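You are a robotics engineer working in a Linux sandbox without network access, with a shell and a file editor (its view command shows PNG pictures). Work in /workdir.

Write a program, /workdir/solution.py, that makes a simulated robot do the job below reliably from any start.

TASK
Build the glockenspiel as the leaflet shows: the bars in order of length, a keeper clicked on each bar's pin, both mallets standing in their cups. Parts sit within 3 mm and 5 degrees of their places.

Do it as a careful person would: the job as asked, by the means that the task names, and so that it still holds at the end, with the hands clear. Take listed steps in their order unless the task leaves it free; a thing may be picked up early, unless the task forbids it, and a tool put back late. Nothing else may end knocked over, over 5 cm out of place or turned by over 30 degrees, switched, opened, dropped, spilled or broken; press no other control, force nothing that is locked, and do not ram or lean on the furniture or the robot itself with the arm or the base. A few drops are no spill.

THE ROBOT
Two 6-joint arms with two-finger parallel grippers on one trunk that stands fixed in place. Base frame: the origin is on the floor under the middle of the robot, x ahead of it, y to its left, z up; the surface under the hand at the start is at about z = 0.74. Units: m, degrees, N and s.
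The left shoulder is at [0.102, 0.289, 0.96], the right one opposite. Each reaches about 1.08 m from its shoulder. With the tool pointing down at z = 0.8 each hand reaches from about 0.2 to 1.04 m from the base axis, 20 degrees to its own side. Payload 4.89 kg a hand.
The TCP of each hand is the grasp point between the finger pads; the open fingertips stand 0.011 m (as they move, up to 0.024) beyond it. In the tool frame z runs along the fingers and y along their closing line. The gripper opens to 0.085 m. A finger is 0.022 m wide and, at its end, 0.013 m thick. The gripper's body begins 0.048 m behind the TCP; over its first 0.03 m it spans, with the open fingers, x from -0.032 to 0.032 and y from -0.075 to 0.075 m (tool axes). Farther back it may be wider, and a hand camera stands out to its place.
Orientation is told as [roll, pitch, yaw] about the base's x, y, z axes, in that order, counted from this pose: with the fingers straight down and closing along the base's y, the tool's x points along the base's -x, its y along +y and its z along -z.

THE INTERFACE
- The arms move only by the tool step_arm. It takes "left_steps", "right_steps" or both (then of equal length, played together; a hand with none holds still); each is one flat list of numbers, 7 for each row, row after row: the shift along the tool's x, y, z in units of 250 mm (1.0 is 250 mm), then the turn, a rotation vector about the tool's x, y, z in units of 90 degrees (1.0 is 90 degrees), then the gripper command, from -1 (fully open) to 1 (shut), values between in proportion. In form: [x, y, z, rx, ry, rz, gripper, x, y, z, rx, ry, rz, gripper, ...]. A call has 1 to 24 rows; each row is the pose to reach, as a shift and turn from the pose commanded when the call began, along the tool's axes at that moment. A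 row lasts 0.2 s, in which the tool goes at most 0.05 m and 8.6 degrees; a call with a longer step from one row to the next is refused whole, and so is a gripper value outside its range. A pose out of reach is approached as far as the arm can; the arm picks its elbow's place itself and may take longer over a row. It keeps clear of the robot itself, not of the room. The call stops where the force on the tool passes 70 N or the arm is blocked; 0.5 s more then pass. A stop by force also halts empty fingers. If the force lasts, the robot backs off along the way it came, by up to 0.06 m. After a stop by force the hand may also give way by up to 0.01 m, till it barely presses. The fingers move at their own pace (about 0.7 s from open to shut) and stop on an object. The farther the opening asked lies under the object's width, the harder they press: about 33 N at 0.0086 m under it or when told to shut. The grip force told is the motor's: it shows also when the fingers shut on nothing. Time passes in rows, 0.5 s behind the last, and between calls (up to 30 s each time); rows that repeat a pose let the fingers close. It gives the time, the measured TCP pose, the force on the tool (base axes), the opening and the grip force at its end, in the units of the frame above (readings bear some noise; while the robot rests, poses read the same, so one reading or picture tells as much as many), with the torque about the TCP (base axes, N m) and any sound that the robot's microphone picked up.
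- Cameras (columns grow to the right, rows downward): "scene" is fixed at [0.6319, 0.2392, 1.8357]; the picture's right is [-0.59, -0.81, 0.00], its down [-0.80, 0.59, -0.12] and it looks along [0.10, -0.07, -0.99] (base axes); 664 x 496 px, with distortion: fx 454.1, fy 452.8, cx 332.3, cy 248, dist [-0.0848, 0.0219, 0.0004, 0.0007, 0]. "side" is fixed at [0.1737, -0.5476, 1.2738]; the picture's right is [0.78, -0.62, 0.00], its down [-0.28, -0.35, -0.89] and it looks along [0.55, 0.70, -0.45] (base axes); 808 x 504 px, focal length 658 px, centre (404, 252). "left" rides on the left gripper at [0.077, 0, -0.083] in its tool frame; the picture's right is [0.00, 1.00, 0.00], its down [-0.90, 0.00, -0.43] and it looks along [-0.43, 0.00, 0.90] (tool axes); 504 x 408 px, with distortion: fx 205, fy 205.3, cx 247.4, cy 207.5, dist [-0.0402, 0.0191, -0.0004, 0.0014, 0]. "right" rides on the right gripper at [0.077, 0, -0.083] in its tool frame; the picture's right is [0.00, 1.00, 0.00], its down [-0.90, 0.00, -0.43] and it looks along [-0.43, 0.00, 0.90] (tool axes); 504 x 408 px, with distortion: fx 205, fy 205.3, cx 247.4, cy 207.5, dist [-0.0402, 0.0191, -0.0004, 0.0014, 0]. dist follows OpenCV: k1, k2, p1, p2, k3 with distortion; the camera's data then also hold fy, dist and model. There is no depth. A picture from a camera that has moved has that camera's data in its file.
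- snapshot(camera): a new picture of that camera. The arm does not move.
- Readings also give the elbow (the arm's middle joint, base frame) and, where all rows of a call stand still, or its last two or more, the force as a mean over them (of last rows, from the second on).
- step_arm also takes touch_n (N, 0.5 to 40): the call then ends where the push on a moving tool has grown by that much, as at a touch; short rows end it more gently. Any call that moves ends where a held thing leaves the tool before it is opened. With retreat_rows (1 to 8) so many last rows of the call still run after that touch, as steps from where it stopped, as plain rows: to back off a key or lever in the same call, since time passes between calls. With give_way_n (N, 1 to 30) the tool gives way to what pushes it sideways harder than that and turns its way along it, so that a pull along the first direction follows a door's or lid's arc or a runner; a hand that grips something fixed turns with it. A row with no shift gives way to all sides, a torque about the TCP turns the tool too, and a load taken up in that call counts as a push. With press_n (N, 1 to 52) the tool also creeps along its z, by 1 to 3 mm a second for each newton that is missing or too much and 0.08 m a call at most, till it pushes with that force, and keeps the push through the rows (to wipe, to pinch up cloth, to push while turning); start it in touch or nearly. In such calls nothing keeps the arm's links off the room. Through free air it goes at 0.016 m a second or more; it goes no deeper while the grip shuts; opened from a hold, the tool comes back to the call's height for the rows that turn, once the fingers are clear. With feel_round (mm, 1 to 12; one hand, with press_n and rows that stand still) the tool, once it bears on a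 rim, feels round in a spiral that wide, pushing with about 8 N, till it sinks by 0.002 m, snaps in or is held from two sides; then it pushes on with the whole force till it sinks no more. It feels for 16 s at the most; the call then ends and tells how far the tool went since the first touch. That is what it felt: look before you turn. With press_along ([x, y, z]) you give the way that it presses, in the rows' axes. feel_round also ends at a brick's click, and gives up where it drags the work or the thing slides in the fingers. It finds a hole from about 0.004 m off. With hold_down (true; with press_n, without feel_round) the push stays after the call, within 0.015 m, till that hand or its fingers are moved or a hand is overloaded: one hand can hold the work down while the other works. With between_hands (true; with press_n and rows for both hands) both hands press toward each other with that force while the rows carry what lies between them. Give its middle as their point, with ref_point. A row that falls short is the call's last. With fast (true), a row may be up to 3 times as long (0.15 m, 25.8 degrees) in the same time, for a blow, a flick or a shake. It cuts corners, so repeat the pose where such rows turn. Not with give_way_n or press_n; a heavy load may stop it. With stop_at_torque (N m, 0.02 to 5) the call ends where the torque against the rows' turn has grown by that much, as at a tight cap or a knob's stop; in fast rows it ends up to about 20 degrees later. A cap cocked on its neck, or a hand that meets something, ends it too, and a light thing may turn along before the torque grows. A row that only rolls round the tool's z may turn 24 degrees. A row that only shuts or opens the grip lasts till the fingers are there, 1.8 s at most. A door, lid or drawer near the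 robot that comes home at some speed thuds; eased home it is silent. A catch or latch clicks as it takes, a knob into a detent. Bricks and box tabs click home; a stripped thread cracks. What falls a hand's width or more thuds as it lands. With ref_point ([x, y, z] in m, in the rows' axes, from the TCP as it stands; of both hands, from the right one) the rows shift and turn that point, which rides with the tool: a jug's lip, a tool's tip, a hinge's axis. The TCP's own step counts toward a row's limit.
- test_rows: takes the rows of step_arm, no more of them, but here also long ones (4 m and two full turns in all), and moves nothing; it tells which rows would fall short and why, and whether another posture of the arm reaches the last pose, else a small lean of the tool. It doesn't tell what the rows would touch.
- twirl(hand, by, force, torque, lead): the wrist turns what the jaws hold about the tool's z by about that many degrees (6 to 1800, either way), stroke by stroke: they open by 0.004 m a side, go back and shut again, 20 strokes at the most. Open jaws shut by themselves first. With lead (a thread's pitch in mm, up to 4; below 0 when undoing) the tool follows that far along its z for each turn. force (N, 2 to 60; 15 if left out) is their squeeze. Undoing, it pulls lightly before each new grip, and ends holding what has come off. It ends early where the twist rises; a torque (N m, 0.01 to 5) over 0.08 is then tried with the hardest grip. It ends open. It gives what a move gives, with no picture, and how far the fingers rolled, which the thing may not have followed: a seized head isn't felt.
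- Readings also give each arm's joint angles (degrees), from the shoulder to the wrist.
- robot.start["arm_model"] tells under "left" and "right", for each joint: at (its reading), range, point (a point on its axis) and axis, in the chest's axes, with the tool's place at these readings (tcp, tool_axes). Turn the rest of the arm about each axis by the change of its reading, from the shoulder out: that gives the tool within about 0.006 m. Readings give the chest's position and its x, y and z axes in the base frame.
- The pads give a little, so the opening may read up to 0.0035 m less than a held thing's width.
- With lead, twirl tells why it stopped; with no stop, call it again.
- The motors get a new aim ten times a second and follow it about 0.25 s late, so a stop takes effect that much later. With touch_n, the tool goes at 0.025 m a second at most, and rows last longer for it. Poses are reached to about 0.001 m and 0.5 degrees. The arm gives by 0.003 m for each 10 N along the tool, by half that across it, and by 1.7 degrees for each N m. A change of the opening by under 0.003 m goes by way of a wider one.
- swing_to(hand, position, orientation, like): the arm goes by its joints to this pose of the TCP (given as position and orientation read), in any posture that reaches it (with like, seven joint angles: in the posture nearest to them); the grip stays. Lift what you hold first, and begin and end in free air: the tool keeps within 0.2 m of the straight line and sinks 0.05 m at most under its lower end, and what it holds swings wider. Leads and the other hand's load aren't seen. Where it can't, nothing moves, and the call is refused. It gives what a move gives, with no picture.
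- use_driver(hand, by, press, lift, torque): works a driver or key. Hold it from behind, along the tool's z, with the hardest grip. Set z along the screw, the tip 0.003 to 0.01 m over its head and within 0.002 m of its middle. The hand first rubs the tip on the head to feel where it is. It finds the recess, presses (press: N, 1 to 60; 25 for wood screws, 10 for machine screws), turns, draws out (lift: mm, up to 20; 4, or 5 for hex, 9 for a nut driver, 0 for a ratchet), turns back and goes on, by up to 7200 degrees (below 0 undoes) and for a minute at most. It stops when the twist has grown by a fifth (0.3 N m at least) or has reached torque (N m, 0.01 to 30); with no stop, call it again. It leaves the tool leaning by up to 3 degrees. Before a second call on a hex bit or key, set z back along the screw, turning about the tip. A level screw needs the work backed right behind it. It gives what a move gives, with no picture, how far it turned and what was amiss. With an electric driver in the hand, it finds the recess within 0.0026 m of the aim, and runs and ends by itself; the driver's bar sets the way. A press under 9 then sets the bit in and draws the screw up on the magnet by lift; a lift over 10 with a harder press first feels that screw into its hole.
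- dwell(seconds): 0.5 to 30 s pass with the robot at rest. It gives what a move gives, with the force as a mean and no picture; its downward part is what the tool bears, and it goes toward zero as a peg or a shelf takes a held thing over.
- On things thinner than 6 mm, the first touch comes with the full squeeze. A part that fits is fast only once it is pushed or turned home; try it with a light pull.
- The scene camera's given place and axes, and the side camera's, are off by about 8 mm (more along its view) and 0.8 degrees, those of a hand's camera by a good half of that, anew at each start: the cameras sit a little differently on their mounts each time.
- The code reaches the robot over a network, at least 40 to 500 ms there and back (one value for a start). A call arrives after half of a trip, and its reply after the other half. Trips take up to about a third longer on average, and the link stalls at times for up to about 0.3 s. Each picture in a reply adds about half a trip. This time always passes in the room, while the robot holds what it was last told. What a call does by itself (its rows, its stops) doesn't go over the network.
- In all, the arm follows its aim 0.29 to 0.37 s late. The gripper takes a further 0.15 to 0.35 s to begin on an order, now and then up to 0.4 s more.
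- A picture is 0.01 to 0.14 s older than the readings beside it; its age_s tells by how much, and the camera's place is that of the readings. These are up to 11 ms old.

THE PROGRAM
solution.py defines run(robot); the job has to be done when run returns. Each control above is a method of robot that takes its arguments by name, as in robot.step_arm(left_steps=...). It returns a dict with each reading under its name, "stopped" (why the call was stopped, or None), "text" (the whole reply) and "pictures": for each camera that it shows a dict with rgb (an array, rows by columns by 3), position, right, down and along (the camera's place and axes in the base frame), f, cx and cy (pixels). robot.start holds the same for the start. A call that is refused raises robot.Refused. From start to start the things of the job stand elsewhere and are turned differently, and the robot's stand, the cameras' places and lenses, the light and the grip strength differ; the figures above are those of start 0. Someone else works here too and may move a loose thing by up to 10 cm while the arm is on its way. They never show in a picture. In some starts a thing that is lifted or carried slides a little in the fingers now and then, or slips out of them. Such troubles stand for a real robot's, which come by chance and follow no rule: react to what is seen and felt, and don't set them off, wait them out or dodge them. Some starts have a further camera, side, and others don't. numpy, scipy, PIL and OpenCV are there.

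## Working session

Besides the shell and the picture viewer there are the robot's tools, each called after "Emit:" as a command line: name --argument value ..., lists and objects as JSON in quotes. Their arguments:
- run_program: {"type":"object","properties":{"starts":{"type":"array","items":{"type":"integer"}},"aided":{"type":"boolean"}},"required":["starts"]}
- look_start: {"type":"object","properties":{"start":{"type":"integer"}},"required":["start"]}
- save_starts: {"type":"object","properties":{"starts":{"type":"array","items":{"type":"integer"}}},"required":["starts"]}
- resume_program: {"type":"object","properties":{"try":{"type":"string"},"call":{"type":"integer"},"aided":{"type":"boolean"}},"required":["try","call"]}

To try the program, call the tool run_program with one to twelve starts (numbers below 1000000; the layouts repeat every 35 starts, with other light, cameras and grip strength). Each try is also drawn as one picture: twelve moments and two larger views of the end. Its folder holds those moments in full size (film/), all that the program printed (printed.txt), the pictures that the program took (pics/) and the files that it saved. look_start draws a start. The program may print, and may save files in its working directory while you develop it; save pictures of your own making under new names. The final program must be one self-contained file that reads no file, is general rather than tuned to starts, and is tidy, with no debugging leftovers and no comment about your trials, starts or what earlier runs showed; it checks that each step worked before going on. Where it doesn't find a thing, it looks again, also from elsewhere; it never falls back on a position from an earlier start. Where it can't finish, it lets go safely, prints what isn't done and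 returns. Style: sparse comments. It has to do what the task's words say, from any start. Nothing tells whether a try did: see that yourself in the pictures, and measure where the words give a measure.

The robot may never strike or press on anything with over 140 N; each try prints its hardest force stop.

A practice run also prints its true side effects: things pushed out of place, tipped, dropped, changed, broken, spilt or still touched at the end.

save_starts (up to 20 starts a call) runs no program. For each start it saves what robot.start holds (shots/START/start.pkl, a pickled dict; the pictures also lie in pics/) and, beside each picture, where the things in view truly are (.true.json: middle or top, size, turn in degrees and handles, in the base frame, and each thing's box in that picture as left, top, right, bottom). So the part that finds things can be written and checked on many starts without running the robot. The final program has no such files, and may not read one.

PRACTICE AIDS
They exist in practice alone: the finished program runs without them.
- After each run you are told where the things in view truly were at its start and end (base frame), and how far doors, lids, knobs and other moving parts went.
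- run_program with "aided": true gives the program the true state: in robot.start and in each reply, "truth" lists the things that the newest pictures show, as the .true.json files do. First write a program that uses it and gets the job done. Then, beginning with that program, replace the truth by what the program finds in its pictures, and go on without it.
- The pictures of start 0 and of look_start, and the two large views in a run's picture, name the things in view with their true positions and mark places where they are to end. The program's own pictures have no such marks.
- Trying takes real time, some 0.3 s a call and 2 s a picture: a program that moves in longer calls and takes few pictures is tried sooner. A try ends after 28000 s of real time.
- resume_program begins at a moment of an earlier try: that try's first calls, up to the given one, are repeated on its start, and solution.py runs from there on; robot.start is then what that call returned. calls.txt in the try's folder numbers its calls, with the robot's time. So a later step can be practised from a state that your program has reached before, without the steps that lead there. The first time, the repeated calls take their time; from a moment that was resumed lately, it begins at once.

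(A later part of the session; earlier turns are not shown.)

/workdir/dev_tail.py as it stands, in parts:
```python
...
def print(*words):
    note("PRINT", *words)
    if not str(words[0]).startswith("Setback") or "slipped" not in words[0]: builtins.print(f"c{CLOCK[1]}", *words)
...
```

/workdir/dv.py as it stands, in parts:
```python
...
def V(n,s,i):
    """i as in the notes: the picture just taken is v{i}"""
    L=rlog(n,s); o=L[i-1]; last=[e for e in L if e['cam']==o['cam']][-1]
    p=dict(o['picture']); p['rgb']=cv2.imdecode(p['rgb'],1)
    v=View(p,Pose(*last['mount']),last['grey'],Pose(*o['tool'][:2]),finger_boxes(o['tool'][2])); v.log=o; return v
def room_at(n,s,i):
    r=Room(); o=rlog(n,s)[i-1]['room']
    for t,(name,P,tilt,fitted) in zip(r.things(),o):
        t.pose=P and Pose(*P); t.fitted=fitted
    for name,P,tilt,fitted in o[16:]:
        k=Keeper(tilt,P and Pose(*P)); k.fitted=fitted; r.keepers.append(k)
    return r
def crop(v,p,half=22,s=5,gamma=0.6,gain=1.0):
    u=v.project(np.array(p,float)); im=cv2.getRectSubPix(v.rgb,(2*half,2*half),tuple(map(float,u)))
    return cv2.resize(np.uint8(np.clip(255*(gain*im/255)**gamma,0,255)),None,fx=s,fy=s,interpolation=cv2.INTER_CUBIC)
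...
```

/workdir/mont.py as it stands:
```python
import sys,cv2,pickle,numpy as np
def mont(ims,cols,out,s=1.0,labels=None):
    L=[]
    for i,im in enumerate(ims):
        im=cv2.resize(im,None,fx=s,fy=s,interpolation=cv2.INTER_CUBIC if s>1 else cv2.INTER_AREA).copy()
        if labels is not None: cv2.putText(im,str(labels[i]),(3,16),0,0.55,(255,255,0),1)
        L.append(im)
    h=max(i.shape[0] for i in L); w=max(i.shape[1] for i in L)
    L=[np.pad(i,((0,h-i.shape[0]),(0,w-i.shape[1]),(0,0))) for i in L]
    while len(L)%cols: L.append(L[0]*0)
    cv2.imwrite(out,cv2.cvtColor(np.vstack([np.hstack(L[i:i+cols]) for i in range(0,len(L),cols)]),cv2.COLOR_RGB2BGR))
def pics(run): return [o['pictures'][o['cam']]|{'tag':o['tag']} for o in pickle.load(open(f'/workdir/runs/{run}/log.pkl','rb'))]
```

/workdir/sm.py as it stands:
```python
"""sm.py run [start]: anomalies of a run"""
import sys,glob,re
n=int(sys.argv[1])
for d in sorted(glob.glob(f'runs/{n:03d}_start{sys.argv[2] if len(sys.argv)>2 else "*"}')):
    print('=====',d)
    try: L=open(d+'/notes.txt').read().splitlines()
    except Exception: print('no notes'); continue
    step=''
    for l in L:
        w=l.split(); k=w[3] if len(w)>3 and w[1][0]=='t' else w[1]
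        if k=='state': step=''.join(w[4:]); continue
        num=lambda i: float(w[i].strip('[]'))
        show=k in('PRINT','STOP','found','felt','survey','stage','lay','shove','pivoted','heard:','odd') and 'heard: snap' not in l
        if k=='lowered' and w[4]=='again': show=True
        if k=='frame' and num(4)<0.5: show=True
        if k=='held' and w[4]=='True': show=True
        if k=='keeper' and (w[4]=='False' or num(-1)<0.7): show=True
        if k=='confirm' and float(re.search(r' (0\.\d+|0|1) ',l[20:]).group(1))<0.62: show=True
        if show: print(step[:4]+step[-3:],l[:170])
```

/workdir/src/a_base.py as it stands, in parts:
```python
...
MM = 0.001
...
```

Emit:
run_program --starts '[8,0,1,2,3,4,5,6,7,9]' --aided true

```text
start 8: the program ran to its end; ended at 764 s after 373 calls; force stops 0; side effects: none; picture: runs/022_start8/film.png
truly, at the start (base frame, m): glockenspiel frame middle [0.705, 0.271, 0.772], turned -90.0 degrees; red felt rail middle [0.812, 0.262, 0.767], turned -84.0 degrees; green felt rail middle [0.883, 0.275, 0.762], turned -90.0 degrees; red note bar middle [0.71, -0.079, 0.764], turned -90.0 degrees; orange note bar middle [0.71, 0.035, 0.764], turned -90.0 degrees; yellow note bar middle [0.71, -0.136, 0.764], turned -90.0 degrees; green note bar middle [0.71, -0.022, 0.764], turned -90.0 degrees; teal note bar middle [0.888, -0.022, 0.764], turned -90.0 degrees; blue note bar middle [0.888, -0.136, 0.764], turned -90.0 degrees; purple note bar middle [0.888, 0.035, 0.764], turned -90.0 degrees; white note bar middle [0.888, -0.079, 0.764], turned -90.0 degrees; mallet middle [0.791, -0.197, 0.767], turned -90.0 degrees; mallet middle [0.791, -0.247, 0.767], turned -90.0 degrees; bar keeper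 middle [0.98, 0.419, 0.746], turned 98.0 degrees; bar keeper middle [0.976, 0.061, 0.746], turned 129.0 degrees; bar keeper middle [1.038, 0.429, 0.746], turned -29.0 degrees
truly, at the end (base frame, m): glockenspiel frame middle [0.705, 0.271, 0.772], turned -90.0 degrees; red felt rail middle [0.746, 0.289, 0.797], turned -93.0 degrees; green felt rail middle [0.666, 0.29, 0.792], turned -87.0 degrees; red note bar middle [0.706, 0.405, 0.799], turned -90.0 degrees; orange note bar middle [0.705, 0.373, 0.799], turned -91.0 degrees; yellow note bar middle [0.706, 0.34, 0.799], turned -91.0 degrees; green note bar middle [0.705, 0.306, 0.799], turned -90.0 degrees; teal note bar middle [0.705, 0.274, 0.799], turned -91.0 degrees; blue note bar middle [0.705, 0.24, 0.799], turned -91.0 degrees; purple note bar middle [0.705, 0.207, 0.799], turned -91.0 degrees; white note bar middle [0.705, 0.174, 0.799], turned -91.0 degrees; mallet middle [0.735, 0.109, 0.862], turned -41.0 degrees; mallet middle [0.675, 0.109, 0.862], turned -65.0 degrees; bar keeper middle [0.745, 0.273, 0.81], turned 173.0 degrees; bar keeper middle [0.746, 0.306, 0.81], turned -90.0 degrees; bar keeper middle [0.748, 0.339, 0.81], turned -141.0 degrees
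c373 The glockenspiel is built.

start 0: the program ran to its end; ended at 964 s after 400 calls; force stops 0; side effects: none; picture: runs/022_start0/film.png
truly, at the start (base frame, m): glockenspiel frame middle [0.655, 0.271, 0.772], turned -90.0 degrees; red felt rail middle [0.78, 0.275, 0.767], turned -90.0 degrees; green felt rail middle [0.833, 0.275, 0.762], turned -90.0 degrees; red note bar middle [0.66, -0.079, 0.764], turned -90.0 degrees; orange note bar middle [0.66, 0.035, 0.764], turned -90.0 degrees; yellow note bar middle [0.66, -0.136, 0.764], turned -90.0 degrees; green note bar middle [0.66, -0.022, 0.764], turned -90.0 degrees; teal note bar middle [0.838, -0.022, 0.764], turned -90.0 degrees; blue note bar middle [0.838, -0.136, 0.764], turned -90.0 degrees; purple note bar middle [0.838, 0.035, 0.764], turned -90.0 degrees; white note bar middle [0.838, -0.079, 0.764], turned -90.0 degrees; mallet middle [0.741, -0.197, 0.767], turned -90.0 degrees; mallet middle [0.741, -0.247, 0.767], turned -90.0 degrees; bar keeper middle [0.878, 0.217, 0.758], turned -83.0 degrees; bar keeper middle [0.951, 0.413, 0.746], turned -105.0 degrees; bar keeper middle [0.874, 0.13, 0.758], turned 109.0 degrees
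truly, at the end (base frame, m): glockenspiel frame middle [0.655, 0.271, 0.772], turned -90.0 degrees; red felt rail middle [0.695, 0.289, 0.797], turned -93.0 degrees; green felt rail middle [0.615, 0.29, 0.792], turned -87.0 degrees; red note bar middle [0.655, 0.405, 0.799], turned -91.0 degrees; orange note bar middle [0.654, 0.373, 0.799], turned -91.0 degrees; yellow note bar middle [0.654, 0.339, 0.799], turned -91.0 degrees; green note bar middle [0.654, 0.306, 0.799], turned -91.0 degrees; teal note bar middle [0.655, 0.273, 0.799], turned -90.0 degrees; blue note bar middle [0.654, 0.24, 0.799], turned -91.0 degrees; purple note bar middle [0.654, 0.207, 0.799], turned -91.0 degrees; white note bar middle [0.654, 0.174, 0.799], turned -90.0 degrees; mallet middle [0.684, 0.109, 0.862], turned -62.0 degrees; mallet middle [0.625, 0.108, 0.862], turned -64.0 degrees; bar keeper middle [0.698, 0.339, 0.81], turned 7.0 degrees; bar keeper middle [0.692, 0.24, 0.81], turned -15.0 degrees; bar keeper middle [0.7, 0.372, 0.81], turned -164.0 degrees
c62 Setback: the red rail is not where it was.
c400 The glockenspiel is built.

start 1: the program ran to its end; ended at 796 s after 386 calls; force stops 0; side effects: none; picture: runs/022_start1/film.png
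truly, at the start (base frame, m): glockenspiel frame middle [0.655, 0.171, 0.772], turned -90.0 degrees; red felt rail middle [0.78, 0.175, 0.767], turned -90.0 degrees; green felt rail middle [0.833, 0.175, 0.762], turned -90.0 degrees; red note bar middle [0.66, -0.179, 0.764], turned -90.0 degrees; orange note bar middle [0.66, -0.065, 0.764], turned -90.0 degrees; yellow note bar middle [0.66, -0.236, 0.764], turned -90.0 degrees; green note bar middle [0.66, -0.122, 0.764], turned -90.0 degrees; teal note bar middle [0.838, -0.122, 0.764], turned -90.0 degrees; blue note bar middle [0.838, -0.236, 0.764], turned -90.0 degrees; purple note bar middle [0.838, -0.065, 0.764], turned -90.0 degrees; white note bar middle [0.838, -0.179, 0.764], turned -90.0 degrees; mallet middle [0.741, -0.297, 0.767], turned -90.0 degrees; mallet middle [0.741, -0.347, 0.767], turned -90.0 degrees; bar keeper middle [0.904, 0.271, 0.758], turned -87.0 degrees; bar keeper middle [0.927, 0.063, 0.746], turned 88.0 degrees; bar keeper middle [0.744, 0.143, 0.758], turned 70.0 degrees
truly, at the end (base frame, m): glockenspiel frame middle [0.655, 0.171, 0.772], turned -90.0 degrees; red felt rail middle [0.695, 0.189, 0.797], turned -94.0 degrees; green felt rail middle [0.615, 0.19, 0.792], turned -87.0 degrees; red note bar middle [0.655, 0.305, 0.799], turned -90.0 degrees; orange note bar middle [0.654, 0.272, 0.799], turned -91.0 degrees; yellow note bar middle [0.655, 0.239, 0.799], turned -90.0 degrees; green note bar middle [0.655, 0.206, 0.799], turned -90.0 degrees; teal note bar middle [0.654, 0.173, 0.799], turned -91.0 degrees; blue note bar middle [0.654, 0.14, 0.799], turned -91.0 degrees; purple note bar middle [0.654, 0.107, 0.799], turned -90.0 degrees; white note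 bar middle [0.655, 0.074, 0.799], turned -90.0 degrees; mallet middle [0.625, 0.008, 0.862], turned -40.0 degrees; mallet middle [0.685, 0.009, 0.862], turned -65.0 degrees; bar keeper middle [0.696, 0.206, 0.81], turned 5.0 degrees; bar keeper middle [0.698, 0.239, 0.81], turned 123.0 degrees; bar keeper middle [0.702, 0.305, 0.81], turned 160.0 degrees
c386 The glockenspiel is built.

start 2: the program ran to its end; ended at 820 s after 430 calls; force stops 0; side effects: none; picture: runs/022_start2/film.png
truly, at the start (base frame, m): glockenspiel frame middle [0.655, 0.221, 0.772], turned -90.0 degrees; red felt rail middle [0.78, 0.225, 0.767], turned -90.0 degrees; green felt rail middle [0.833, 0.225, 0.762], turned -90.0 degrees; red note bar middle [0.66, -0.129, 0.764], turned -90.0 degrees; orange note bar middle [0.66, -0.015, 0.764], turned -90.0 degrees; yellow note bar middle [0.66, -0.186, 0.764], turned -90.0 degrees; green note bar middle [0.66, -0.072, 0.764], turned -90.0 degrees; teal note bar middle [0.838, -0.072, 0.764], turned -90.0 degrees; blue note bar middle [0.838, -0.186, 0.764], turned -90.0 degrees; purple note bar middle [0.838, -0.015, 0.764], turned -90.0 degrees; white note bar middle [0.838, -0.129, 0.764], turned -90.0 degrees; mallet middle [0.741, -0.247, 0.767], turned -90.0 degrees; mallet middle [0.741, -0.297, 0.767], turned -90.0 degrees; bar keeper middle [0.968, 0.375, 0.746], turned -179.0 degrees; bar keeper middle [0.867, 0.4, 0.758], turned -101.0 degrees; bar keeper middle [0.913, 0.161, 0.758], turned 129.0 degrees
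truly, at the end (base frame, m): glockenspiel frame middle [0.655, 0.22, 0.772], turned -90.0 degrees; red felt rail middle [0.695, 0.239, 0.797], turned -94.0 degrees; green felt rail middle [0.615, 0.239, 0.792], turned -87.0 degrees; red note bar middle [0.655, 0.354, 0.799], turned -90.0 degrees; orange note bar middle [0.655, 0.321, 0.799], turned -90.0 degrees; yellow note bar middle [0.655, 0.288, 0.799], turned -90.0 degrees; green note bar middle [0.654, 0.256, 0.799], turned -90.0 degrees; teal note bar middle [0.655, 0.223, 0.799], turned -90.0 degrees; blue note bar middle [0.654, 0.189, 0.799], turned -90.0 degrees; purple note bar middle [0.654, 0.156, 0.799], turned -90.0 degrees; white note bar middle [0.654, 0.123, 0.799], turned -90.0 degrees; mallet middle [0.685, 0.063, 0.862], turned -64.0 degrees; mallet middle [0.622, 0.062, 0.862], turned -40.0 degrees; bar keeper middle [0.688, 0.123, 0.81], turned -134.0 degrees; bar keeper middle [0.69, 0.156, 0.81], turned -15.0 degrees; bar keeper middle [0.696, 0.255, 0.81], turned -141.0 degrees
c38 Setback: the red rail is not where it was.
c76 Setback: the green rail does not go on.
c85 Setback: the green rail does not go on.
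c430 The glockenspiel is built.

start 3: the program ran to its end; ended at 723 s after 388 calls; force stops 0; side effects: none; picture: runs/022_start3/film.png
truly, at the start (base frame, m): glockenspiel frame middle [0.643, 0.322, 0.772], turned -90.0 degrees; red felt rail middle [0.768, 0.326, 0.767], turned -90.0 degrees; green felt rail middle [0.821, 0.326, 0.762], turned -90.0 degrees; red note bar middle [0.649, -0.028, 0.764], turned -90.0 degrees; orange note bar middle [0.649, 0.086, 0.764], turned -90.0 degrees; yellow note bar middle [0.649, -0.085, 0.764], turned -90.0 degrees; green note bar middle [0.649, 0.029, 0.764], turned -90.0 degrees; teal note bar middle [0.827, 0.029, 0.764], turned -90.0 degrees; blue note bar middle [0.827, -0.085, 0.764], turned -90.0 degrees; purple note bar middle [0.827, 0.086, 0.764], turned -90.0 degrees; white note bar middle [0.827, -0.028, 0.764], turned -90.0 degrees; mallet middle [0.731, -0.146, 0.767], turned -90.0 degrees; mallet middle [0.731, -0.196, 0.767], turned -90.0 degrees; bar keeper middle [0.881, 0.377, 0.758], turned 94.0 degrees; bar keeper middle [0.852, 0.123, 0.758], turned -68.0 degrees; bar keeper middle [0.937, 0.462, 0.746], turned -164.0 degrees
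truly, at the end (base frame, m): glockenspiel frame middle [0.643, 0.322, 0.772], turned -90.0 degrees; red felt rail middle [0.683, 0.34, 0.797], turned -93.0 degrees; green felt rail middle [0.602, 0.341, 0.792], turned -87.0 degrees; red note bar middle [0.643, 0.456, 0.799], turned -91.0 degrees; orange note bar middle [0.644, 0.423, 0.799], turned -91.0 degrees; yellow note bar middle [0.642, 0.389, 0.799], turned -90.0 degrees; green note bar middle [0.643, 0.358, 0.799], turned -91.0 degrees; teal note bar middle [0.644, 0.324, 0.799], turned -90.0 degrees; blue note bar middle [0.643, 0.292, 0.799], turned -90.0 degrees; purple note bar middle [0.643, 0.258, 0.799], turned -91.0 degrees; white note bar middle [0.643, 0.225, 0.799], turned -91.0 degrees; mallet middle [0.613, 0.16, 0.862], turned -40.0 degrees; mallet middle [0.673, 0.159, 0.862], turned -64.0 degrees; bar keeper middle [0.684, 0.357, 0.81], turned -174.0 degrees; bar keeper middle [0.688, 0.423, 0.81], turned -37.0 degrees; bar keeper middle [0.677, 0.225, 0.81], turned -119.0 degrees
c216 Setback: the fingers missed the keeper.
c388 The glockenspiel is built.

start 4: the program ran to its end; ended at 962 s after 484 calls; force stops 0; side effects: none; picture: runs/022_start4/film.png
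truly, at the start (base frame, m): glockenspiel frame middle [0.655, 0.171, 0.772], turned -90.0 degrees; red felt rail middle [0.767, 0.147, 0.767], turned 82.0 degrees; green felt rail middle [0.833, 0.175, 0.762], turned -90.0 degrees; red note bar middle [0.66, -0.179, 0.764], turned -90.0 degrees; orange note bar middle [0.66, -0.065, 0.764], turned -90.0 degrees; yellow note bar middle [0.66, -0.236, 0.764], turned -90.0 degrees; green note bar middle [0.66, -0.122, 0.764], turned -90.0 degrees; teal note bar middle [0.838, -0.122, 0.764], turned -90.0 degrees; blue note bar middle [0.838, -0.236, 0.764], turned -90.0 degrees; purple note bar middle [0.838, -0.065, 0.764], turned -90.0 degrees; white note bar middle [0.838, -0.179, 0.764], turned -90.0 degrees; mallet middle [0.741, -0.297, 0.767], turned -90.0 degrees; mallet middle [0.741, -0.347, 0.767], turned -90.0 degrees; bar keeper middle [0.902, 0.112, 0.758], turned -151.0 degrees; bar keeper middle [0.964, 0.359, 0.746], turned 107.0 degrees; bar keeper middle [1.002, 0.25, 0.746], turned 5.0 degrees
truly, at the end (base frame, m): glockenspiel frame middle [0.655, 0.171, 0.772], turned -90.0 degrees; red felt rail middle [0.694, 0.189, 0.797], turned 86.0 degrees; green felt rail middle [0.615, 0.19, 0.792], turned -87.0 degrees; red note bar middle [0.656, 0.305, 0.799], turned -90.0 degrees; orange note bar middle [0.655, 0.272, 0.799], turned -91.0 degrees; yellow note bar middle [0.655, 0.239, 0.799], turned -91.0 degrees; green note bar middle [0.654, 0.206, 0.799], turned -91.0 degrees; teal note bar middle [0.785, -0.033, 0.759], turned -90.0 degrees; blue note bar middle [0.653, 0.14, 0.799], turned -90.0 degrees; purple note bar middle [0.654, 0.107, 0.799], turned -91.0 degrees; white note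 bar middle [0.653, 0.074, 0.799], turned -90.0 degrees; mallet middle [0.684, 0.008, 0.862], turned -65.0 degrees; mallet middle [0.624, 0.009, 0.862], turned -65.0 degrees; bar keeper middle [0.701, 0.304, 0.81], turned -60.0 degrees; bar keeper middle [0.964, 0.359, 0.746], turned 107.0 degrees; bar keeper middle [0.687, 0.074, 0.81], turned 95.0 degrees
c166 Setback: no hand gets at the teal bar.
c172 Setback: no hand gets at the teal bar.
c178 Setback: no hand gets at the teal bar.
c184 Setback: no hand gets at the teal bar.
c190 Setback: no hand gets at the teal bar.
c196 Setback: no hand gets at the teal bar.
c202 Setback: no hand gets at the teal bar.
c208 Setback: no hand gets at the teal bar.
c214 Setback: no hand gets at the teal bar.
c220 Setback: no hand gets at the teal bar.
c226 Setback: no hand gets at the teal bar.
c484 Not done: lay the teal bar; click a keeper on the teal bar.

start 5: the program ran to its end; ended at 1187 s after 623 calls; force stops 0; side effects: none; picture: runs/022_start5/film.png
truly, at the start (base frame, m): glockenspiel frame middle [0.655, 0.221, 0.772], turned -90.0 degrees; red felt rail middle [0.78, 0.225, 0.767], turned -90.0 degrees; green felt rail middle [0.833, 0.225, 0.762], turned -90.0 degrees; red note bar middle [0.66, -0.129, 0.764], turned -90.0 degrees; orange note bar middle [0.66, -0.015, 0.764], turned -90.0 degrees; yellow note bar middle [0.66, -0.186, 0.764], turned -90.0 degrees; green note bar middle [0.66, -0.072, 0.764], turned -90.0 degrees; teal note bar middle [0.838, -0.072, 0.764], turned -90.0 degrees; blue note bar middle [0.838, -0.186, 0.764], turned -90.0 degrees; purple note bar middle [0.838, -0.015, 0.764], turned -90.0 degrees; white note bar middle [0.838, -0.129, 0.764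], turned -90.0 degrees; mallet middle [0.741, -0.247, 0.767], turned -90.0 degrees; mallet middle [0.741, -0.297, 0.767], turned -90.0 degrees; bar keeper middle [0.958, 0.394, 0.746], turned -58.0 degrees; bar keeper middle [0.892, 0.385, 0.758], turned -78.0 degrees; bar keeper middle [1.015, 0.336, 0.746], turned -121.0 degrees
truly, at the end (base frame, m): glockenspiel frame middle [0.655, 0.221, 0.772], turned -90.0 degrees; red felt rail middle [0.695, 0.239, 0.797], turned -93.0 degrees; green felt rail middle [0.615, 0.24, 0.792], turned -87.0 degrees; red note bar middle [0.655, 0.356, 0.799], turned -90.0 degrees; orange note bar middle [0.655, 0.323, 0.799], turned -91.0 degrees; yellow note bar middle [0.655, 0.288, 0.799], turned -90.0 degrees; green note bar middle [0.655, 0.257, 0.799], turned -91.0 degrees; teal note bar middle [0.655, 0.222, 0.799], turned -91.0 degrees; blue note bar middle [0.655, 0.191, 0.799], turned -91.0 degrees; purple note bar middle [0.654, 0.158, 0.799], turned -91.0 degrees; white note bar middle [0.655, 0.125, 0.799], turned -91.0 degrees; mallet middle [0.685, 0.059, 0.862], turned -65.0 degrees; mallet middle [0.624, 0.063, 0.862], turned -32.0 degrees; bar keeper middle [0.691, 0.157, 0.81], turned -29.0 degrees; bar keeper middle [0.696, 0.256, 0.81], turned 12.0 degrees; bar keeper middle [0.692, 0.19, 0.81], turned -31.0 degrees
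c270 Setback: the fingers met something at the keeper.
c279 Setback: the fingers met something at the keeper.
c288 Setback: the fingers met something at the keeper.
c297 Setback: the fingers met something at the keeper.
c306 Setback: the fingers met something at the keeper.
c368 Setback: the fingers met something at the keeper.
c377 Setback: the fingers met something at the keeper.
c386 Setback: the fingers met something at the keeper.
c395 Setback: the fingers met something at the keeper.
c422 Setback: the fingers met something at the keeper.
c431 Setback: the fingers met something at the keeper.
c467 Setback: the fingers met something at the keeper.
c476 Setback: the fingers met something at the keeper.
c523 Setback: the fingers met something at the keeper.
c532 Setback: the fingers met something at the keeper.
c573 Setback: the fingers met something at the keeper.
c582 Setback: the fingers met something at the keeper.
c623 Not done: click a keeper on the white bar.

start 6: the program ran to its end; ended at 817 s after 364 calls; force stops 0; side effects: none; picture: runs/022_start6/film.png
truly, at the start (base frame, m): glockenspiel frame middle [0.705, 0.271, 0.772], turned -90.0 degrees; red felt rail middle [0.83, 0.275, 0.767], turned -90.0 degrees; green felt rail middle [0.883, 0.275, 0.762], turned -90.0 degrees; red note bar middle [0.71, -0.079, 0.764], turned -90.0 degrees; orange note bar middle [0.71, 0.035, 0.764], turned -90.0 degrees; yellow note bar middle [0.71, -0.136, 0.764], turned -90.0 degrees; green note bar middle [0.71, -0.022, 0.764], turned -90.0 degrees; teal note bar middle [0.888, -0.022, 0.764], turned -90.0 degrees; blue note bar middle [0.888, -0.136, 0.764], turned -90.0 degrees; purple note bar middle [0.888, 0.035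, 0.764], turned -90.0 degrees; white note bar middle [0.888, -0.079, 0.764], turned -90.0 degrees; mallet middle [0.791, -0.197, 0.767], turned -90.0 degrees; mallet middle [0.791, -0.247, 0.767], turned -90.0 degrees; bar keeper middle [0.942, 0.111, 0.758], turned -169.0 degrees; bar keeper middle [0.853, 0.461, 0.758], turned 175.0 degrees; bar keeper middle [0.98, 0.381, 0.746], turned -143.0 degrees
truly, at the end (base frame, m): glockenspiel frame middle [0.705, 0.271, 0.772], turned -90.0 degrees; red felt rail middle [0.745, 0.289, 0.797], turned -93.0 degrees; green felt rail middle [0.666, 0.29, 0.792], turned -87.0 degrees; red note bar middle [0.705, 0.405, 0.799], turned -90.0 degrees; orange note bar middle [0.706, 0.372, 0.799], turned -91.0 degrees; yellow note bar middle [0.705, 0.339, 0.799], turned -91.0 degrees; green note bar middle [0.705, 0.306, 0.799], turned -90.0 degrees; teal note bar middle [0.706, 0.273, 0.799], turned -90.0 degrees; blue note bar middle [0.706, 0.24, 0.799], turned -91.0 degrees; purple note bar middle [0.706, 0.207, 0.799], turned -91.0 degrees; white note bar middle [0.705, 0.174, 0.799], turned -91.0 degrees; mallet middle [0.735, 0.109, 0.862], turned -40.0 degrees; mallet middle [0.674, 0.109, 0.862], turned -65.0 degrees; bar keeper middle [0.746, 0.306, 0.81], turned -79.0 degrees; bar keeper middle [0.74, 0.207, 0.81], turned -155.0 degrees; bar keeper middle [0.742, 0.24, 0.81], turned -53.0 degrees
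c364 The glockenspiel is built.

start 7: the program ran to its end; ended at 711 s after 383 calls; force stops 0; side effects: none; picture: runs/022_start7/film.png
truly, at the start (base frame, m): glockenspiel frame middle [0.705, 0.271, 0.772], turned -90.0 degrees; red felt rail middle [0.83, 0.275, 0.767], turned -90.0 degrees; green felt rail middle [0.883, 0.275, 0.762], turned -90.0 degrees; red note bar middle [0.71, -0.079, 0.764], turned -90.0 degrees; orange note bar middle [0.71, 0.035, 0.764], turned -90.0 degrees; yellow note bar middle [0.71, -0.136, 0.764], turned -90.0 degrees; green note bar middle [0.71, -0.022, 0.764], turned -90.0 degrees; teal note bar middle [0.888, -0.022, 0.764], turned -90.0 degrees; blue note bar middle [0.888, -0.136, 0.764], turned -90.0 degrees; purple note bar middle [0.888, 0.035, 0.764], turned -90.0 degrees; white note bar middle [0.888, -0.079, 0.764], turned -90.0 degrees; mallet middle [0.791, -0.197, 0.767], turned -90.0 degrees; mallet middle [0.791, -0.247, 0.767], turned -90.0 degrees; bar keeper middle [0.797, 0.312, 0.758], turned 83.0 degrees; bar keeper middle [0.978, 0.31, 0.746], turned 165.0 degrees; bar keeper middle [0.794, 0.164, 0.758], turned -40.0 degrees
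truly, at the end (base frame, m): glockenspiel frame middle [0.702, 0.269, 0.772], turned -91.0 degrees; red felt rail middle [0.743, 0.287, 0.797], turned -94.0 degrees; green felt rail middle [0.663, 0.288, 0.792], turned -87.0 degrees; red note bar middle [0.704, 0.404, 0.799], turned -91.0 degrees; orange note bar middle [0.704, 0.371, 0.799], turned -91.0 degrees; yellow note bar middle [0.703, 0.336, 0.799], turned -90.0 degrees; green note bar middle [0.703, 0.304, 0.799], turned -91.0 degrees; teal note bar middle [0.702, 0.272, 0.799], turned -91.0 degrees; blue note bar middle [0.703, 0.237, 0.799], turned -91.0 degrees; purple note bar middle [0.702, 0.206, 0.799], turned -91.0 degrees; white note bar middle [0.701, 0.173, 0.799], turned -91.0 degrees; mallet middle [0.73, 0.107, 0.862], turned -40.0 degrees; mallet middle [0.671, 0.107, 0.862], turned -65.0 degrees; bar keeper middle [0.746, 0.337, 0.81], turned 172.0 degrees; bar keeper middle [0.742, 0.271, 0.81], turned -106.0 degrees; bar keeper middle [0.751, 0.403, 0.81], turned 53.0 degrees
c38 Setback: the red rail is not where it was.
c383 The glockenspiel is built.

start 9: the program ran to its end; ended at 694 s after 363 calls; force stops 0; side effects: none; picture: runs/022_start9/film.png
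truly, at the start (base frame, m): glockenspiel frame middle [0.653, 0.269, 0.772], turned -90.0 degrees; red felt rail middle [0.778, 0.273, 0.767], turned -90.0 degrees; green felt rail middle [0.831, 0.274, 0.762], turned -90.0 degrees; red note bar middle [0.659, -0.081, 0.764], turned -90.0 degrees; orange note bar middle [0.658, 0.033, 0.764], turned -90.0 degrees; yellow note bar middle [0.659, -0.138, 0.764], turned -90.0 degrees; green note bar middle [0.658, -0.024, 0.764], turned -90.0 degrees; teal note bar middle [0.836, -0.023, 0.764], turned -90.0 degrees; blue note bar middle [0.837, -0.137, 0.764], turned -90.0 degrees; purple note bar middle [0.836, 0.034, 0.764], turned -90.0 degrees; white note bar middle [0.837, -0.08, 0.764], turned -90.0 degrees; mallet middle [0.74, -0.199, 0.767], turned -90.0 degrees; mallet middle [0.74, -0.249, 0.767], turned -90.0 degrees; bar keeper middle [0.964, 0.368, 0.746], turned 10.0 degrees; bar keeper middle [0.875, 0.464, 0.758], turned -42.0 degrees; bar keeper middle [0.941, 0.198, 0.746], turned -99.0 degrees
truly, at the end (base frame, m): glockenspiel frame middle [0.653, 0.269, 0.772], turned -90.0 degrees; red felt rail middle [0.692, 0.288, 0.797], turned -93.0 degrees; green felt rail middle [0.613, 0.288, 0.792], turned -86.0 degrees; red note bar middle [0.652, 0.404, 0.799], turned -90.0 degrees; orange note bar middle [0.652, 0.37, 0.799], turned -90.0 degrees; yellow note bar middle [0.652, 0.338, 0.799], turned -90.0 degrees; green note bar middle [0.653, 0.305, 0.799], turned -90.0 degrees; teal note bar middle [0.651, 0.271, 0.799], turned -90.0 degrees; blue note bar middle [0.652, 0.238, 0.799], turned -90.0 degrees; purple note bar middle [0.652, 0.205, 0.799], turned -90.0 degrees; white note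 bar middle [0.653, 0.173, 0.799], turned -90.0 degrees; mallet middle [0.683, 0.107, 0.862], turned -65.0 degrees; mallet middle [0.624, 0.107, 0.862], turned -41.0 degrees; bar keeper middle [0.691, 0.271, 0.81], turned 85.0 degrees; bar keeper middle [0.688, 0.205, 0.81], turned -27.0 degrees; bar keeper middle [0.693, 0.304, 0.81], turned -10.0 degrees
c363 The glockenspiel is built.
```

```bash
cd /workdir && python3 sm.py 22 | grep -v "keeper False\|felt \[\|met something\|no hand gets at the teal" | awk '!(/found teal/ && n++>1)' | cut -c1-200 | head -120
```

```text
===== runs/022_start0
 c60 t172 v27 found green rail 1 <[833.4 274.6 752. ] [90.  0.  0.]> 0.8396 
 c60 t172 v27 survey [[basket 1.36]] 8
moun[0] c62 t178 v28 PRINT Setback: the red rail is not where it was.
moun[0] c74 t208 v34 found red rail 0 <[757.9 329.7 752. ] [86.2  0.   0. ]> 0.7461 
stan[1] c390 t939 v106 lowered again 0.001837 [1.3 2.  1.1]
inspt[] c400 t964 v109 PRINT The glockenspiel is built.
===== runs/022_start1
 c35 t79 v16 survey [[basket 1.21]] 8
clic[2] c218 t432 v60 stage left 39.31 <[928.   61.6 768.3] [ -1.6 -10.    0. ]v> <[798.3 113.5 781.1] [-0.  0.  0.]v>
clic[2] c232 t461 v63 stage left 18.75 <[800.4 113.5 780.3] [-179.3  -10.     0. ]v> <[848.3 131.6 775.1] [90. 61. -0.]v>
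inspt[] c386 t796 v97 PRINT The glockenspiel is built.
===== runs/022_start2
 c35 t77 v16 survey [[basket 1.3] [green rail 1.36]] 9
moun[0] c38 t96 v17 PRINT Setback: the red rail is not where it was.
moun[0] c44 t107 v20 found red rail 0 <[760.  205.3 751.6] [-89.8  -1.5   1.4]> 0.7527 
moun[0] c53 t123 v22 held True [[0.5598 0.4001 95 [-0.2  -0.48  0.05] [ 0.01 -0.04  0.05]] [0.7722 0.5644 102 [ 0.31 -0.64  3.75] [0.02 0.07 0.07]]]
moun[1] c74 t157 v26 lowered again 0.01035 [0.7 0.1 1. ]
moun[1] c75 t174 v26 felt 0.009848 [-0.49 -0.15  8.85] None
moun[1] c76 t175 v26 PRINT Setback: the green rail does not go on.
moun[1] c83 t182 v27 lowered again 0.00977 [ 1.  -0.4  1.2]
moun[1] c84 t200 v27 felt 0.00927 [-0.51 -0.38  8.27] None
moun[1] c85 t200 v27 PRINT Setback: the green rail does not go on.
moun[1] c95 t219 v30 found green rail 0 <[788.1 203.7 754.8] [90.4  0.3 39.9]> 0.6152 
moun[1] c95 t219 v30 shove <[793.5  27.7 783.7] [90.4  0.   0. ]v> <[792.8 109.7 783.7] [90.4  0.   0. ]v>
moun[1] c106 t247 v33 found green rail 0 <[795.  278.5 752. ] [90.2  0.   0. ]> 0.7834 
inspt[] c429 t816 v105 confirm mallet 0.5133 229 [-0.14  1.06 -0.09] [0.36 1.21 0.01]
inspt[] c430 t820 v105 PRINT The glockenspiel is built.
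===== runs/022_start3
 c36 t80 v16 survey [[basket 0.92]] 8
moun[0] c47 t109 v18 lowered again 0.0005255 [ 0.9  0.6 -0.2]
clic[1] c216 t387 v57 PRINT Setback: the fingers missed the keeper.
stan[0] c362 t674 v91 lowered again 0.0006258 [3.  2.8 2.3]
inspt[] c388 t723 v96 PRINT The glockenspiel is built.
===== runs/022_start4
 c35 t75 v16 survey [[basket 1.21]] 8
lay_[0] c76 STOP stopped in row 7 (left hand): the held thing left the tool; the commanded pose is now the 
lay_[0] c76 t158 v25 PRINT Setback: the red bar slipped out.
lay_[0] c89 t188 v31 found red bar 0 <[ 660.4 -179.4  767. ] [-1.8  0.   0. ]> 0.9784 [0.5556 nan 0 nan]
lay_[4] c154 STOP stopped in row 11 (right hand): the held thing left the tool; the commanded pose is now th
lay_[4] c154 t294 v44 PRINT Setback: the teal bar slipped out.
lay_[4] c166 t316 v50 found teal bar 0 <[784.9 -31.8 762.4] [ -0.3  -0.1 -22.1]> 0.9866 [0.716 nan 0 nan]
lay_[4] c172 t326 v53 found teal bar 0 <[785.  -31.7 762.4] [ -0.2  -0.1 -21.9]> 0.9866 [0.7407 nan 0 nan]
clic[2] c311 t584 v101 keeper True <[928.3 171.  746.5] [-179.3    0.     0. ]> [[0.57 90 -179] [0.55 90 1] [0.39 90 -90] [0.33 45 -22]] 0.6866
clic[2] c311 t584 v101 stage left 23.2 <[928.3 171.  766.8] [0.7 0.  0. ]v> <[848.2 132.9 775.1] [90. 61.  0.]v>
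clic[2] c326 t617 v104 stage left 42.95 <[844.2 119.6 778.8] [0. 0. 0.]v> <[812.2 131.4 775.1] [90. 61.  0.]v>
clic[2] c341 t670 v107 stage left 17.61 <[809.7 111.5 780.3] [ 89.6 -10.    0. ]v> <[848.2 133.2 775.1] [90. 61. -0.]v>
stan[1] c473 t940 v136 lowered again 0.02694 [1.9 0.3 0.4]
stan[1] c474 t943 v136 felt 0.002444 [-0.01  0.7   1.44] stopped in row 2 (right hand): it sank and bears again, or is held from two sides; the commanded pose is now the measured
inspt[] c484 t962 v139 PRINT Not done: lay the teal bar; click a keeper on the teal bar.
===== runs/022_start5
 c35 t75 v16 survey [] 8
moun[1] c62 t136 v21 lowered again 0.0006807 [ 0.8 -0.1 -0.4]
inspt[] c622 t1183 v188 confirm mallet 0.5364 239 [-0.79  1.74 -1.26] [1.23 0.43 0.05]
inspt[] c623 t1187 v188 PRINT Not done: click a keeper on the white bar.
===== runs/022_start6
 c35 t88 v16 survey [[basket 1.26]] 8
moun[0] c48 t128 v18 lowered again 0.001403 [ 0.  -0.7  1.1]
lay_[3] c120 t274 v35 held True [[0.8462 0.6337 62 [ 1.26 -0.41  0.23] [0.01 0.11 0.03]] [0.9545 0.8195 63 [-0.15 -0.56  1.6 ] [ 0.02 -0.12 -0.06]]]
stan[1] c354 t793 v88 lowered again 0.001786 [3.6 1.5 0.7]
inspt[] c364 t817 v91 PRINT The glockenspiel is built.
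===== runs/022_start7
 c35 t73 v16 survey [[basket 1.22] [green rail 1.33]] 8
moun[0] c38 t94 v17 PRINT Setback: the red rail is not where it was.
moun[0] c44 t104 v20 found red rail 0 <[820.7 244.6 752. ] [90.2  0.   0. ]> 0.7658 
moun[1] c70 t151 v25 lowered again 0.004364 [-0.5 -0.5  0.9]
moun[1] c71 t161 v25 felt 0.0002643 [-2.85 -0.9  -0.74] stopped in row 2 (left hand): it sank and bears again, or is held from two sides; the commanded pose is now the measured o
stan[0] c358 t661 v90 lowered again 0.001227 [5.1 2.9 3.7]
stan[1] c373 t691 v92 lowered again 0.001314 [3.1 1.2 4.1]
inspt[] c383 t711 v95 PRINT The glockenspiel is built.
===== runs/022_start8
 c35 t81 v16 survey [[basket 1.3]] 8
moun[1] c62 t148 v21 lowered again 0.001792 [-1.8 -0.8  3.2]
stan[1] c363 t742 v88 lowered again 0.001504 [ 0.5 -1.2  2.3]
inspt[] c373 t764 v91 PRINT The glockenspiel is built.
===== runs/022_start9
 c35 t76 v16 survey [[basket 1.27]] 8
inspt[] c363 t694 v91 PRINT The glockenspiel is built.
```

```bash
cd /workdir && sed -n '/^c26[1-9]/,/^c279/p' runs/022_start5/notes.txt | cut -c1-200 | head -12; grep "keeper True" runs/022_start5/notes.txt | tail -4 | cut -c1-200;  for s in 2 5 9; do echo == $s; sed -n '/stand_mallet \[0/,$p' runs/022_start$s/notes.txt | grep -v "pinned\|state\|confirm .* bar" | cut -c1-230 | head -30; done
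```

```text
c261 t470 v66 state click_keeper [4]
c265 t479 v68 keeper True <[852.2 402.6 758. ] [0. 0. 0.]> [[0.62 0 0] [0.47 90 -46] [0.43 90 -138] [0.42 90 136]] 0.9403
c265 t479 v68 plan keeper left 0.1667 <[852.2 402.6 778.8] [0. 0. 0.]v> <[693.1 221.9 831.6] [90.  0.  0.]v>
c267 t483 v69 pre keeper 0.9143 <[0.6 0.2 0. ] [0. 0. 0.]>
c270 t487 v69 PRINT Setback: the fingers met something at the keeper.
c270 t487 v69 state click_keeper [4]
c274 t496 v71 keeper True <[852.2 402.6 758. ] [0. 0. 0.]> [[0.64 0 0] [0.47 90 -45] [0.45 90 135] [0.44 90 45]] 0.9104
c274 t496 v71 plan keeper left 0.1667 <[852.2 402.6 778.8] [0. 0. 0.]v> <[693.1 221.9 831.6] [90.  0.  0.]v>
c276 t500 v72 pre keeper 0.9143 <[0.5 0.2 0. ] [0. 0. 0.]>
c279 t504 v72 PRINT Setback: the fingers met something at the keeper.
c518 t978 v155 keeper True <[852.4 402.5 758. ] [0. 0. 0.]> [[0.61 0 0] [0.43 90 1] [0.42 90 -91] [0.42 90 -179]] 0.8806
c527 t996 v158 keeper True <[852.3 402.7 758. ] [0. 0. 0.]> [[0.64 0 0] [0.45 90 -46] [0.44 180 0] [0.44 90 41]] 0.9104
c568 t1083 v175 keeper True <[852.2 402.7 758. ] [0. 0. 0.]> [[0.56 0 0] [0.43 90 2] [0.43 90 -85] [0.41 90 -180]] 0.791
c577 t1099 v178 keeper True <[852.2 402.6 758. ] [0. 0. 0.]> [[0.67 0 0] [0.49 90 -43] [0.48 90 136] [0.47 180 0]] 0.9231
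== 2
c393 t746 v98 plan mallet right 8.076 <[57.7  0.  12.7] [ 0. 45.  0.]v>
c396 t753 v99 pre mallet 0.9048 <[-0.8  0.1  0. ] [0.1 0.  0. ]>
c399 t758 v99 took 0.0115 <[0.6 0.  0.5] [0. 0. 0.]>
c403 t766 v100 held False [[0.8857 0.6051 32 [-0.15 -0.11  0.04] [ 0.   -0.01  0.03]] [0.7941 0.521 31 [-0.79 -0.06 -1.65] [-0.01  1.21  0.09]]]
c403 t766 v100 frame 0.8013 495 [-0.34  0.45  0.63]
c404 t767 v100 steady [-0.48  0.22 31.04]
c405 t771 v100 lowered 0.001336 [-0.4  0.2  0.8]
c407 t774 v100 plan mallet right 5.667 <[57.7  0.  12.7] [ 0. 45.  0.]v>
c409 t780 v101 pre mallet 0.9048 <[-0.7  0.1  0. ] [0.1 0.  0. ]>
c412 t784 v101 took 0.0117 <[0.7 0.  0.4] [0.  0.1 0. ]>
c416 t793 v102 held False [[0.8056 0.6258 33 [-0.51 -0.27  0.  ] [ 0.01 -0.02 -0.09]] [0.8 0.6138 32 [-0.81 -0.28 -0.6 ] [ 0.03  0.57 -0.08]]]
c416 t793 v102 frame 0.7864 466 [-0.11  0.27 -0.38]
c419 t796 v102 steady [-0.44  1.01 31.06]
c420 t800 v102 lowered 0.001959 [0.  0.1 0.1]
c429 t816 v105 frame 0.9267 2219 [ 0.13 -0.73  0.13]
c429 t816 v105 confirm mallet 0.5133 229 [-0.14  1.06 -0.09] [0.36 1.21 0.01]
c429 t816 v105 confirm mallet 0.6591 243 [ 0.22 -0.1   0.08] [-1.8  -1.83 -0.  ]
c430 t820 v105 PRINT The glockenspiel is built.
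== 5
c586 t1112 v181 plan mallet right 7.437 <[57.7  0.  12.7] [ 0. 45.  0.]v>
c589 t1120 v182 pre mallet 0.9048 <[-0.7  0.1  0. ] [0.2 0.  0. ]>
c592 t1124 v182 took 0.0114 <[-0.7  0.   0.2] [ 0.  -0.1  0. ]>
c596 t1132 v183 held False [[0.4722 0.4462 33 [-0.31  0.21  0.01] [-0.01 -0.01  0.07]] [0.5429 0.4655 32 [-0.67  0.17 -1.43] [-0.02  0.81  0.06]]]
c596 t1132 v183 frame 0.7556 543 [0.09 0.19 0.3 ]
c598 t1135 v183 steady [-0.23 -0.53 31.93]
c599 t1138 v183 lowered 0.001228 [ 0.9 -0.5  1.9]
c601 t1141 v183 plan mallet right 5.667 <[57.7  0.  12.7] [ 0. 45.  0.]v>
c603 t1147 v184 pre mallet 0.9048 <[-0.6  0.1  0. ] [0.2 0.  0. ]>
c606 t1152 v184 took 0.0116 <[-1.8  0.   1.3] [0.  0.1 0. ]>
c610 t1161 v185 held False [[0.8316 0.4984 34 [-0.42  0.27  0.01] [-0.01 -0.01  0.07]] [0.75 0.4713 33 [-0.97  0.28 -0.4 ] [-0.02  0.88  0.06]]]
c610 t1161 v185 frame 0.74 491 [-0.04  0.21  0.11]
c612 t1163 v185 steady [-0.04  0.16 31.09]
c613 t1167 v185 lowered 0.001391 [ 0.3 -0.1  0.4]
c622 t1183 v188 frame 0.8743 2314 [-0.31 -0.39 -0.1 ]
c622 t1183 v188 confirm mallet 0.7488 230 [ 0.78 -0.52  0.73] [ 0.08 -0.09  0.03]
c622 t1183 v188 confirm mallet 0.5364 239 [-0.79  1.74 -1.26] [1.23 0.43 0.05]
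c623 t1187 v188 PRINT Not done: click a keeper on the white bar.
== 9
c327 t619 v84 plan mallet right 8.262 <[57.7  0.  12.7] [ 0. 45.  0.]v>
c330 t626 v85 pre mallet 0.8889 <[-0.4 -0.1  0. ] [0. 0. 0.]>
c333 t631 v85 took 0.0117 <[0.1 0.  0.5] [0.  0.2 0. ]>
c337 t640 v86 held False [[0.7778 0.6143 33 [-0.32  0.03  0.01] [-0.   -0.01  0.05]] [0.8286 0.5858 32 [-1.01  0.03 -0.83] [-0.01  1.05  0.04]]]
c337 t640 v86 frame 0.7487 496 [ 0.19 -0.49  0.74]
c338 t641 v86 steady [ 0.14 -0.62 30.84]
c339 t644 v86 lowered 0.001142 [0.3 0.4 3. ]
c341 t648 v86 plan mallet right 5.667 <[57.7  0.  12.7] [ 0. 45.  0.]v>
c343 t653 v87 pre mallet 0.9016 <[-0.4  0.1  0. ] [0. 0. 0.]>
c346 t658 v87 took 0.0116 <[ 0.5  0.  -0.5] [ 0.  -0.2  0. ]>
c350 t667 v88 held False [[0.8611 0.6691 33 [-0.48  0.03  0.02] [-0.   -0.02  0.01]] [0.8611 0.6853 33 [-0.99  0.04 -0.68] [-0.    0.88 -0.01]]]
c350 t667 v88 frame 0.7302 471 [ 0.28  0.7  -0.14]
c352 t670 v88 steady [ 0.41  0.56 30.38]
c353 t673 v88 lowered 0.00158 [-0.5  1.2  2.1]
c362 t690 v91 frame 0.9387 2265 [-0.62 -0.44 -0.41]
c362 t690 v91 confirm mallet 0.7409 225 [ 0.21 -1.24  1.42] [-0.19 -0.01  0.01]
c362 t690 v91 confirm mallet 0.7442 241 [ 0.44 -0.42  1.11] [-0.01  0.09 -0.01]
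c363 t694 v91 PRINT The glockenspiel is built.
```

```bash
cd /workdir && cat > t9.py <<'E'
from dv import *
ims=[]
p=np.array([852.2,402.6,758.])*MM
for j in (67,68,69): ims.append(crop(V(22,5,j),p,80,2,0.8))
p=np.array([784.9,-31.8,762.4])*MM
for j in (48,49,50): ims.append(crop(V(22,4,j),p,80,2,0.8))
p=np.array([788.1,203.7,754.8])*MM
for j in (28,29,30): ims.append(crop(V(22,2,j),p,160,1,0.8))
mont(ims,3,'my/a.png',1)
r=room_at(22,5,69); print([k.pose for k in r.keepers if not k.fitted], r.mat.pose, r.leaflet.pose)
E
python3 t9.py; sed -n '/^c5[0-9] /,/^c120/p' runs/022_start2/notes.txt | cut -c1-200 | head -40; grep -n "^2[67][0-9]" runs/022_start5/calls.txt | head -12 | cut -c1-200
```

```text
[<[852.2 402.6 758. ] [0. 0. 0.]>, <[912.5 415.7 758. ] [0. 0. 0.]>, <[958. 393. 746.] [0. 0. 0.]>, <[1014.6  334.3  746. ] [0. 0. 0.]>] <[740.1  43.8 752. ] [-0.  0.  0.]> <[956.6  16.3 740. ] [0.8 0.  0. ]>
c50 t119 v21 took 0.0161 <[0.9 0.  0.3] [0. 0. 0.]>
c53 t123 v22 held True [[0.5598 0.4001 95 [-0.2  -0.48  0.05] [ 0.01 -0.04  0.05]] [0.7722 0.5644 102 [ 0.31 -0.64  3.75] [0.02 0.07 0.07]]]
c53 t123 v22 frame 0.877 184 [0.17 0.42 0.65]
c55 t124 v23 held False [[0.7957 0.6112 98 [-0.15  0.1   0.02] [-0.   -0.    0.08]] [0.8075 0.6093 102 [-0.66  0.13  2.17] [-0.01  0.91  0.05]]]
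c55 t124 v23 frame 0.8828 187 [-0.19 -0.22 -0.01]
c58 t127 v23 steady [-0.74 -0.39 11.04]
c59 t129 v23 lowered 0.0003416 [ 1.1 -1.3 -0.5]
c63 t137 v24 frame 0.7356 233 [-0.18 -0.32 -0.22]
c63 t137 v24 confirm red rail 0.8918 202 [0.79 0.76 0.22] [-0.88  0.03 -0.05]
c63 t137 v24 state mount_rail [1]
c63 t137 v24 plan green rail left 0 <[-41.4   0.   28.3] [ 0. 10.  0.]v>
c65 t143 v25 pre green rail 0.5027 <[0.1 0.2 0. ] [0.1 0.  0. ]>
c68 t147 v25 took 0.0159 <[ 0.7  0.  -0.5] [0. 0. 0.]>
c71 t153 v26 held False [[0.4029 0.3142 90 [ 0.15 -0.23  0.03] [ 0.01 -0.   -0.18]] [0.5471 0.3833 95 [ 0.32 -0.27  2.47] [ 0.02  0.29 -0.18]]]
c71 t153 v26 frame 0.845 292 [0.08 0.23 0.23]
c72 t154 v26 steady [-0.39  0.05 11.15]
c73 t156 v26 lowered 0.01035 [ 0.9 -0.3  0.9]
c74 t157 v26 lowered again 0.01035 [0.7 0.1 1. ]
c75 t174 v26 felt 0.009848 [-0.49 -0.15  8.85] None
c76 t175 v26 PRINT Setback: the green rail does not go on.
c76 t175 v26 state mount_rail [1]
c78 t176 v27 held False [[0.4155 0.2967 90 [ 0.07 -0.19  0.02] [ 0.   -0.01  0.01]] [0.5521 0.3558 95 [-0.02 -0.25  2.71] [0.01 0.6  0.07]]]
c78 t176 v27 frame 0.8658 274 [ 0.02  0.23 -0.02]
c81 t180 v27 steady [ 0.09  0.72 10.47]
c82 t181 v27 lowered 0.00977 [0.  0.4 1.3]
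c83 t182 v27 lowered again 0.00977 [ 1.  -0.4  1.2]
c84 t200 v27 felt 0.00927 [-0.51 -0.38  8.27] None
c85 t200 v27 PRINT Setback: the green rail does not go on.
c87 t206 v27 set down [-0.5   1.27 -0.41] [ 0.5 -0.3  0.4]
c89 t209 v27 state mount_rail [1]
c95 t219 v30 found green rail 0 <[788.1 203.7 754.8] [90.4  0.3 39.9]> 0.6152 
c95 t219 v30 shove <[793.5  27.7 783.7] [90.4  0.   0. ]v> <[792.8 109.7 783.7] [90.4  0.   0. ]v>
c106 t247 v33 found green rail 0 <[795.  278.5 752. ] [90.2  0.   0. ]> 0.7834 
c106 t247 v33 plan green rail left 0 <[-41.4   0.   28.3] [ 0. 10.  0.]v>
c109 t256 v34 pre green rail 0.8 <[0.4 0.1 0. ] [-0.1  0.   0. ]>
c112 t260 v34 took 0.0159 <[0.1 0.  0.2] [0. 0. 0.]>
c115 t265 v35 held False [[0.7085 0.5043 90 [ 0.28 -0.4   0.01] [ 0.01  0.02 -0.13]] [0.7662 0.5904 95 [-0.82 -0.35  2.75] [ 0.02  1.82 -0.15]]]
c115 t265 v35 frame 0.875 274 [-0.19  0.06 -0.09]
c116 t266 v35 steady [-0.32  0.22 10.81]
c117 t269 v35 lowered 0.0005068 [ 0.1  0.2 -1. ]
260:260 468.6 s step_arm
261:261 470.1 s step_arm
262:262 473.6 s step_arm
263:263 473.7 s snapshot
264:264 478.6 s step_arm
265:265 478.7 s snapshot
266:266 483.1 s step_arm
267:267 483.2 s snapshot
268:268 484.5 s step_arm
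269:269 485.8 s step_arm
270:270 487.3 s step_arm
271:271 490.7 s step_arm
```

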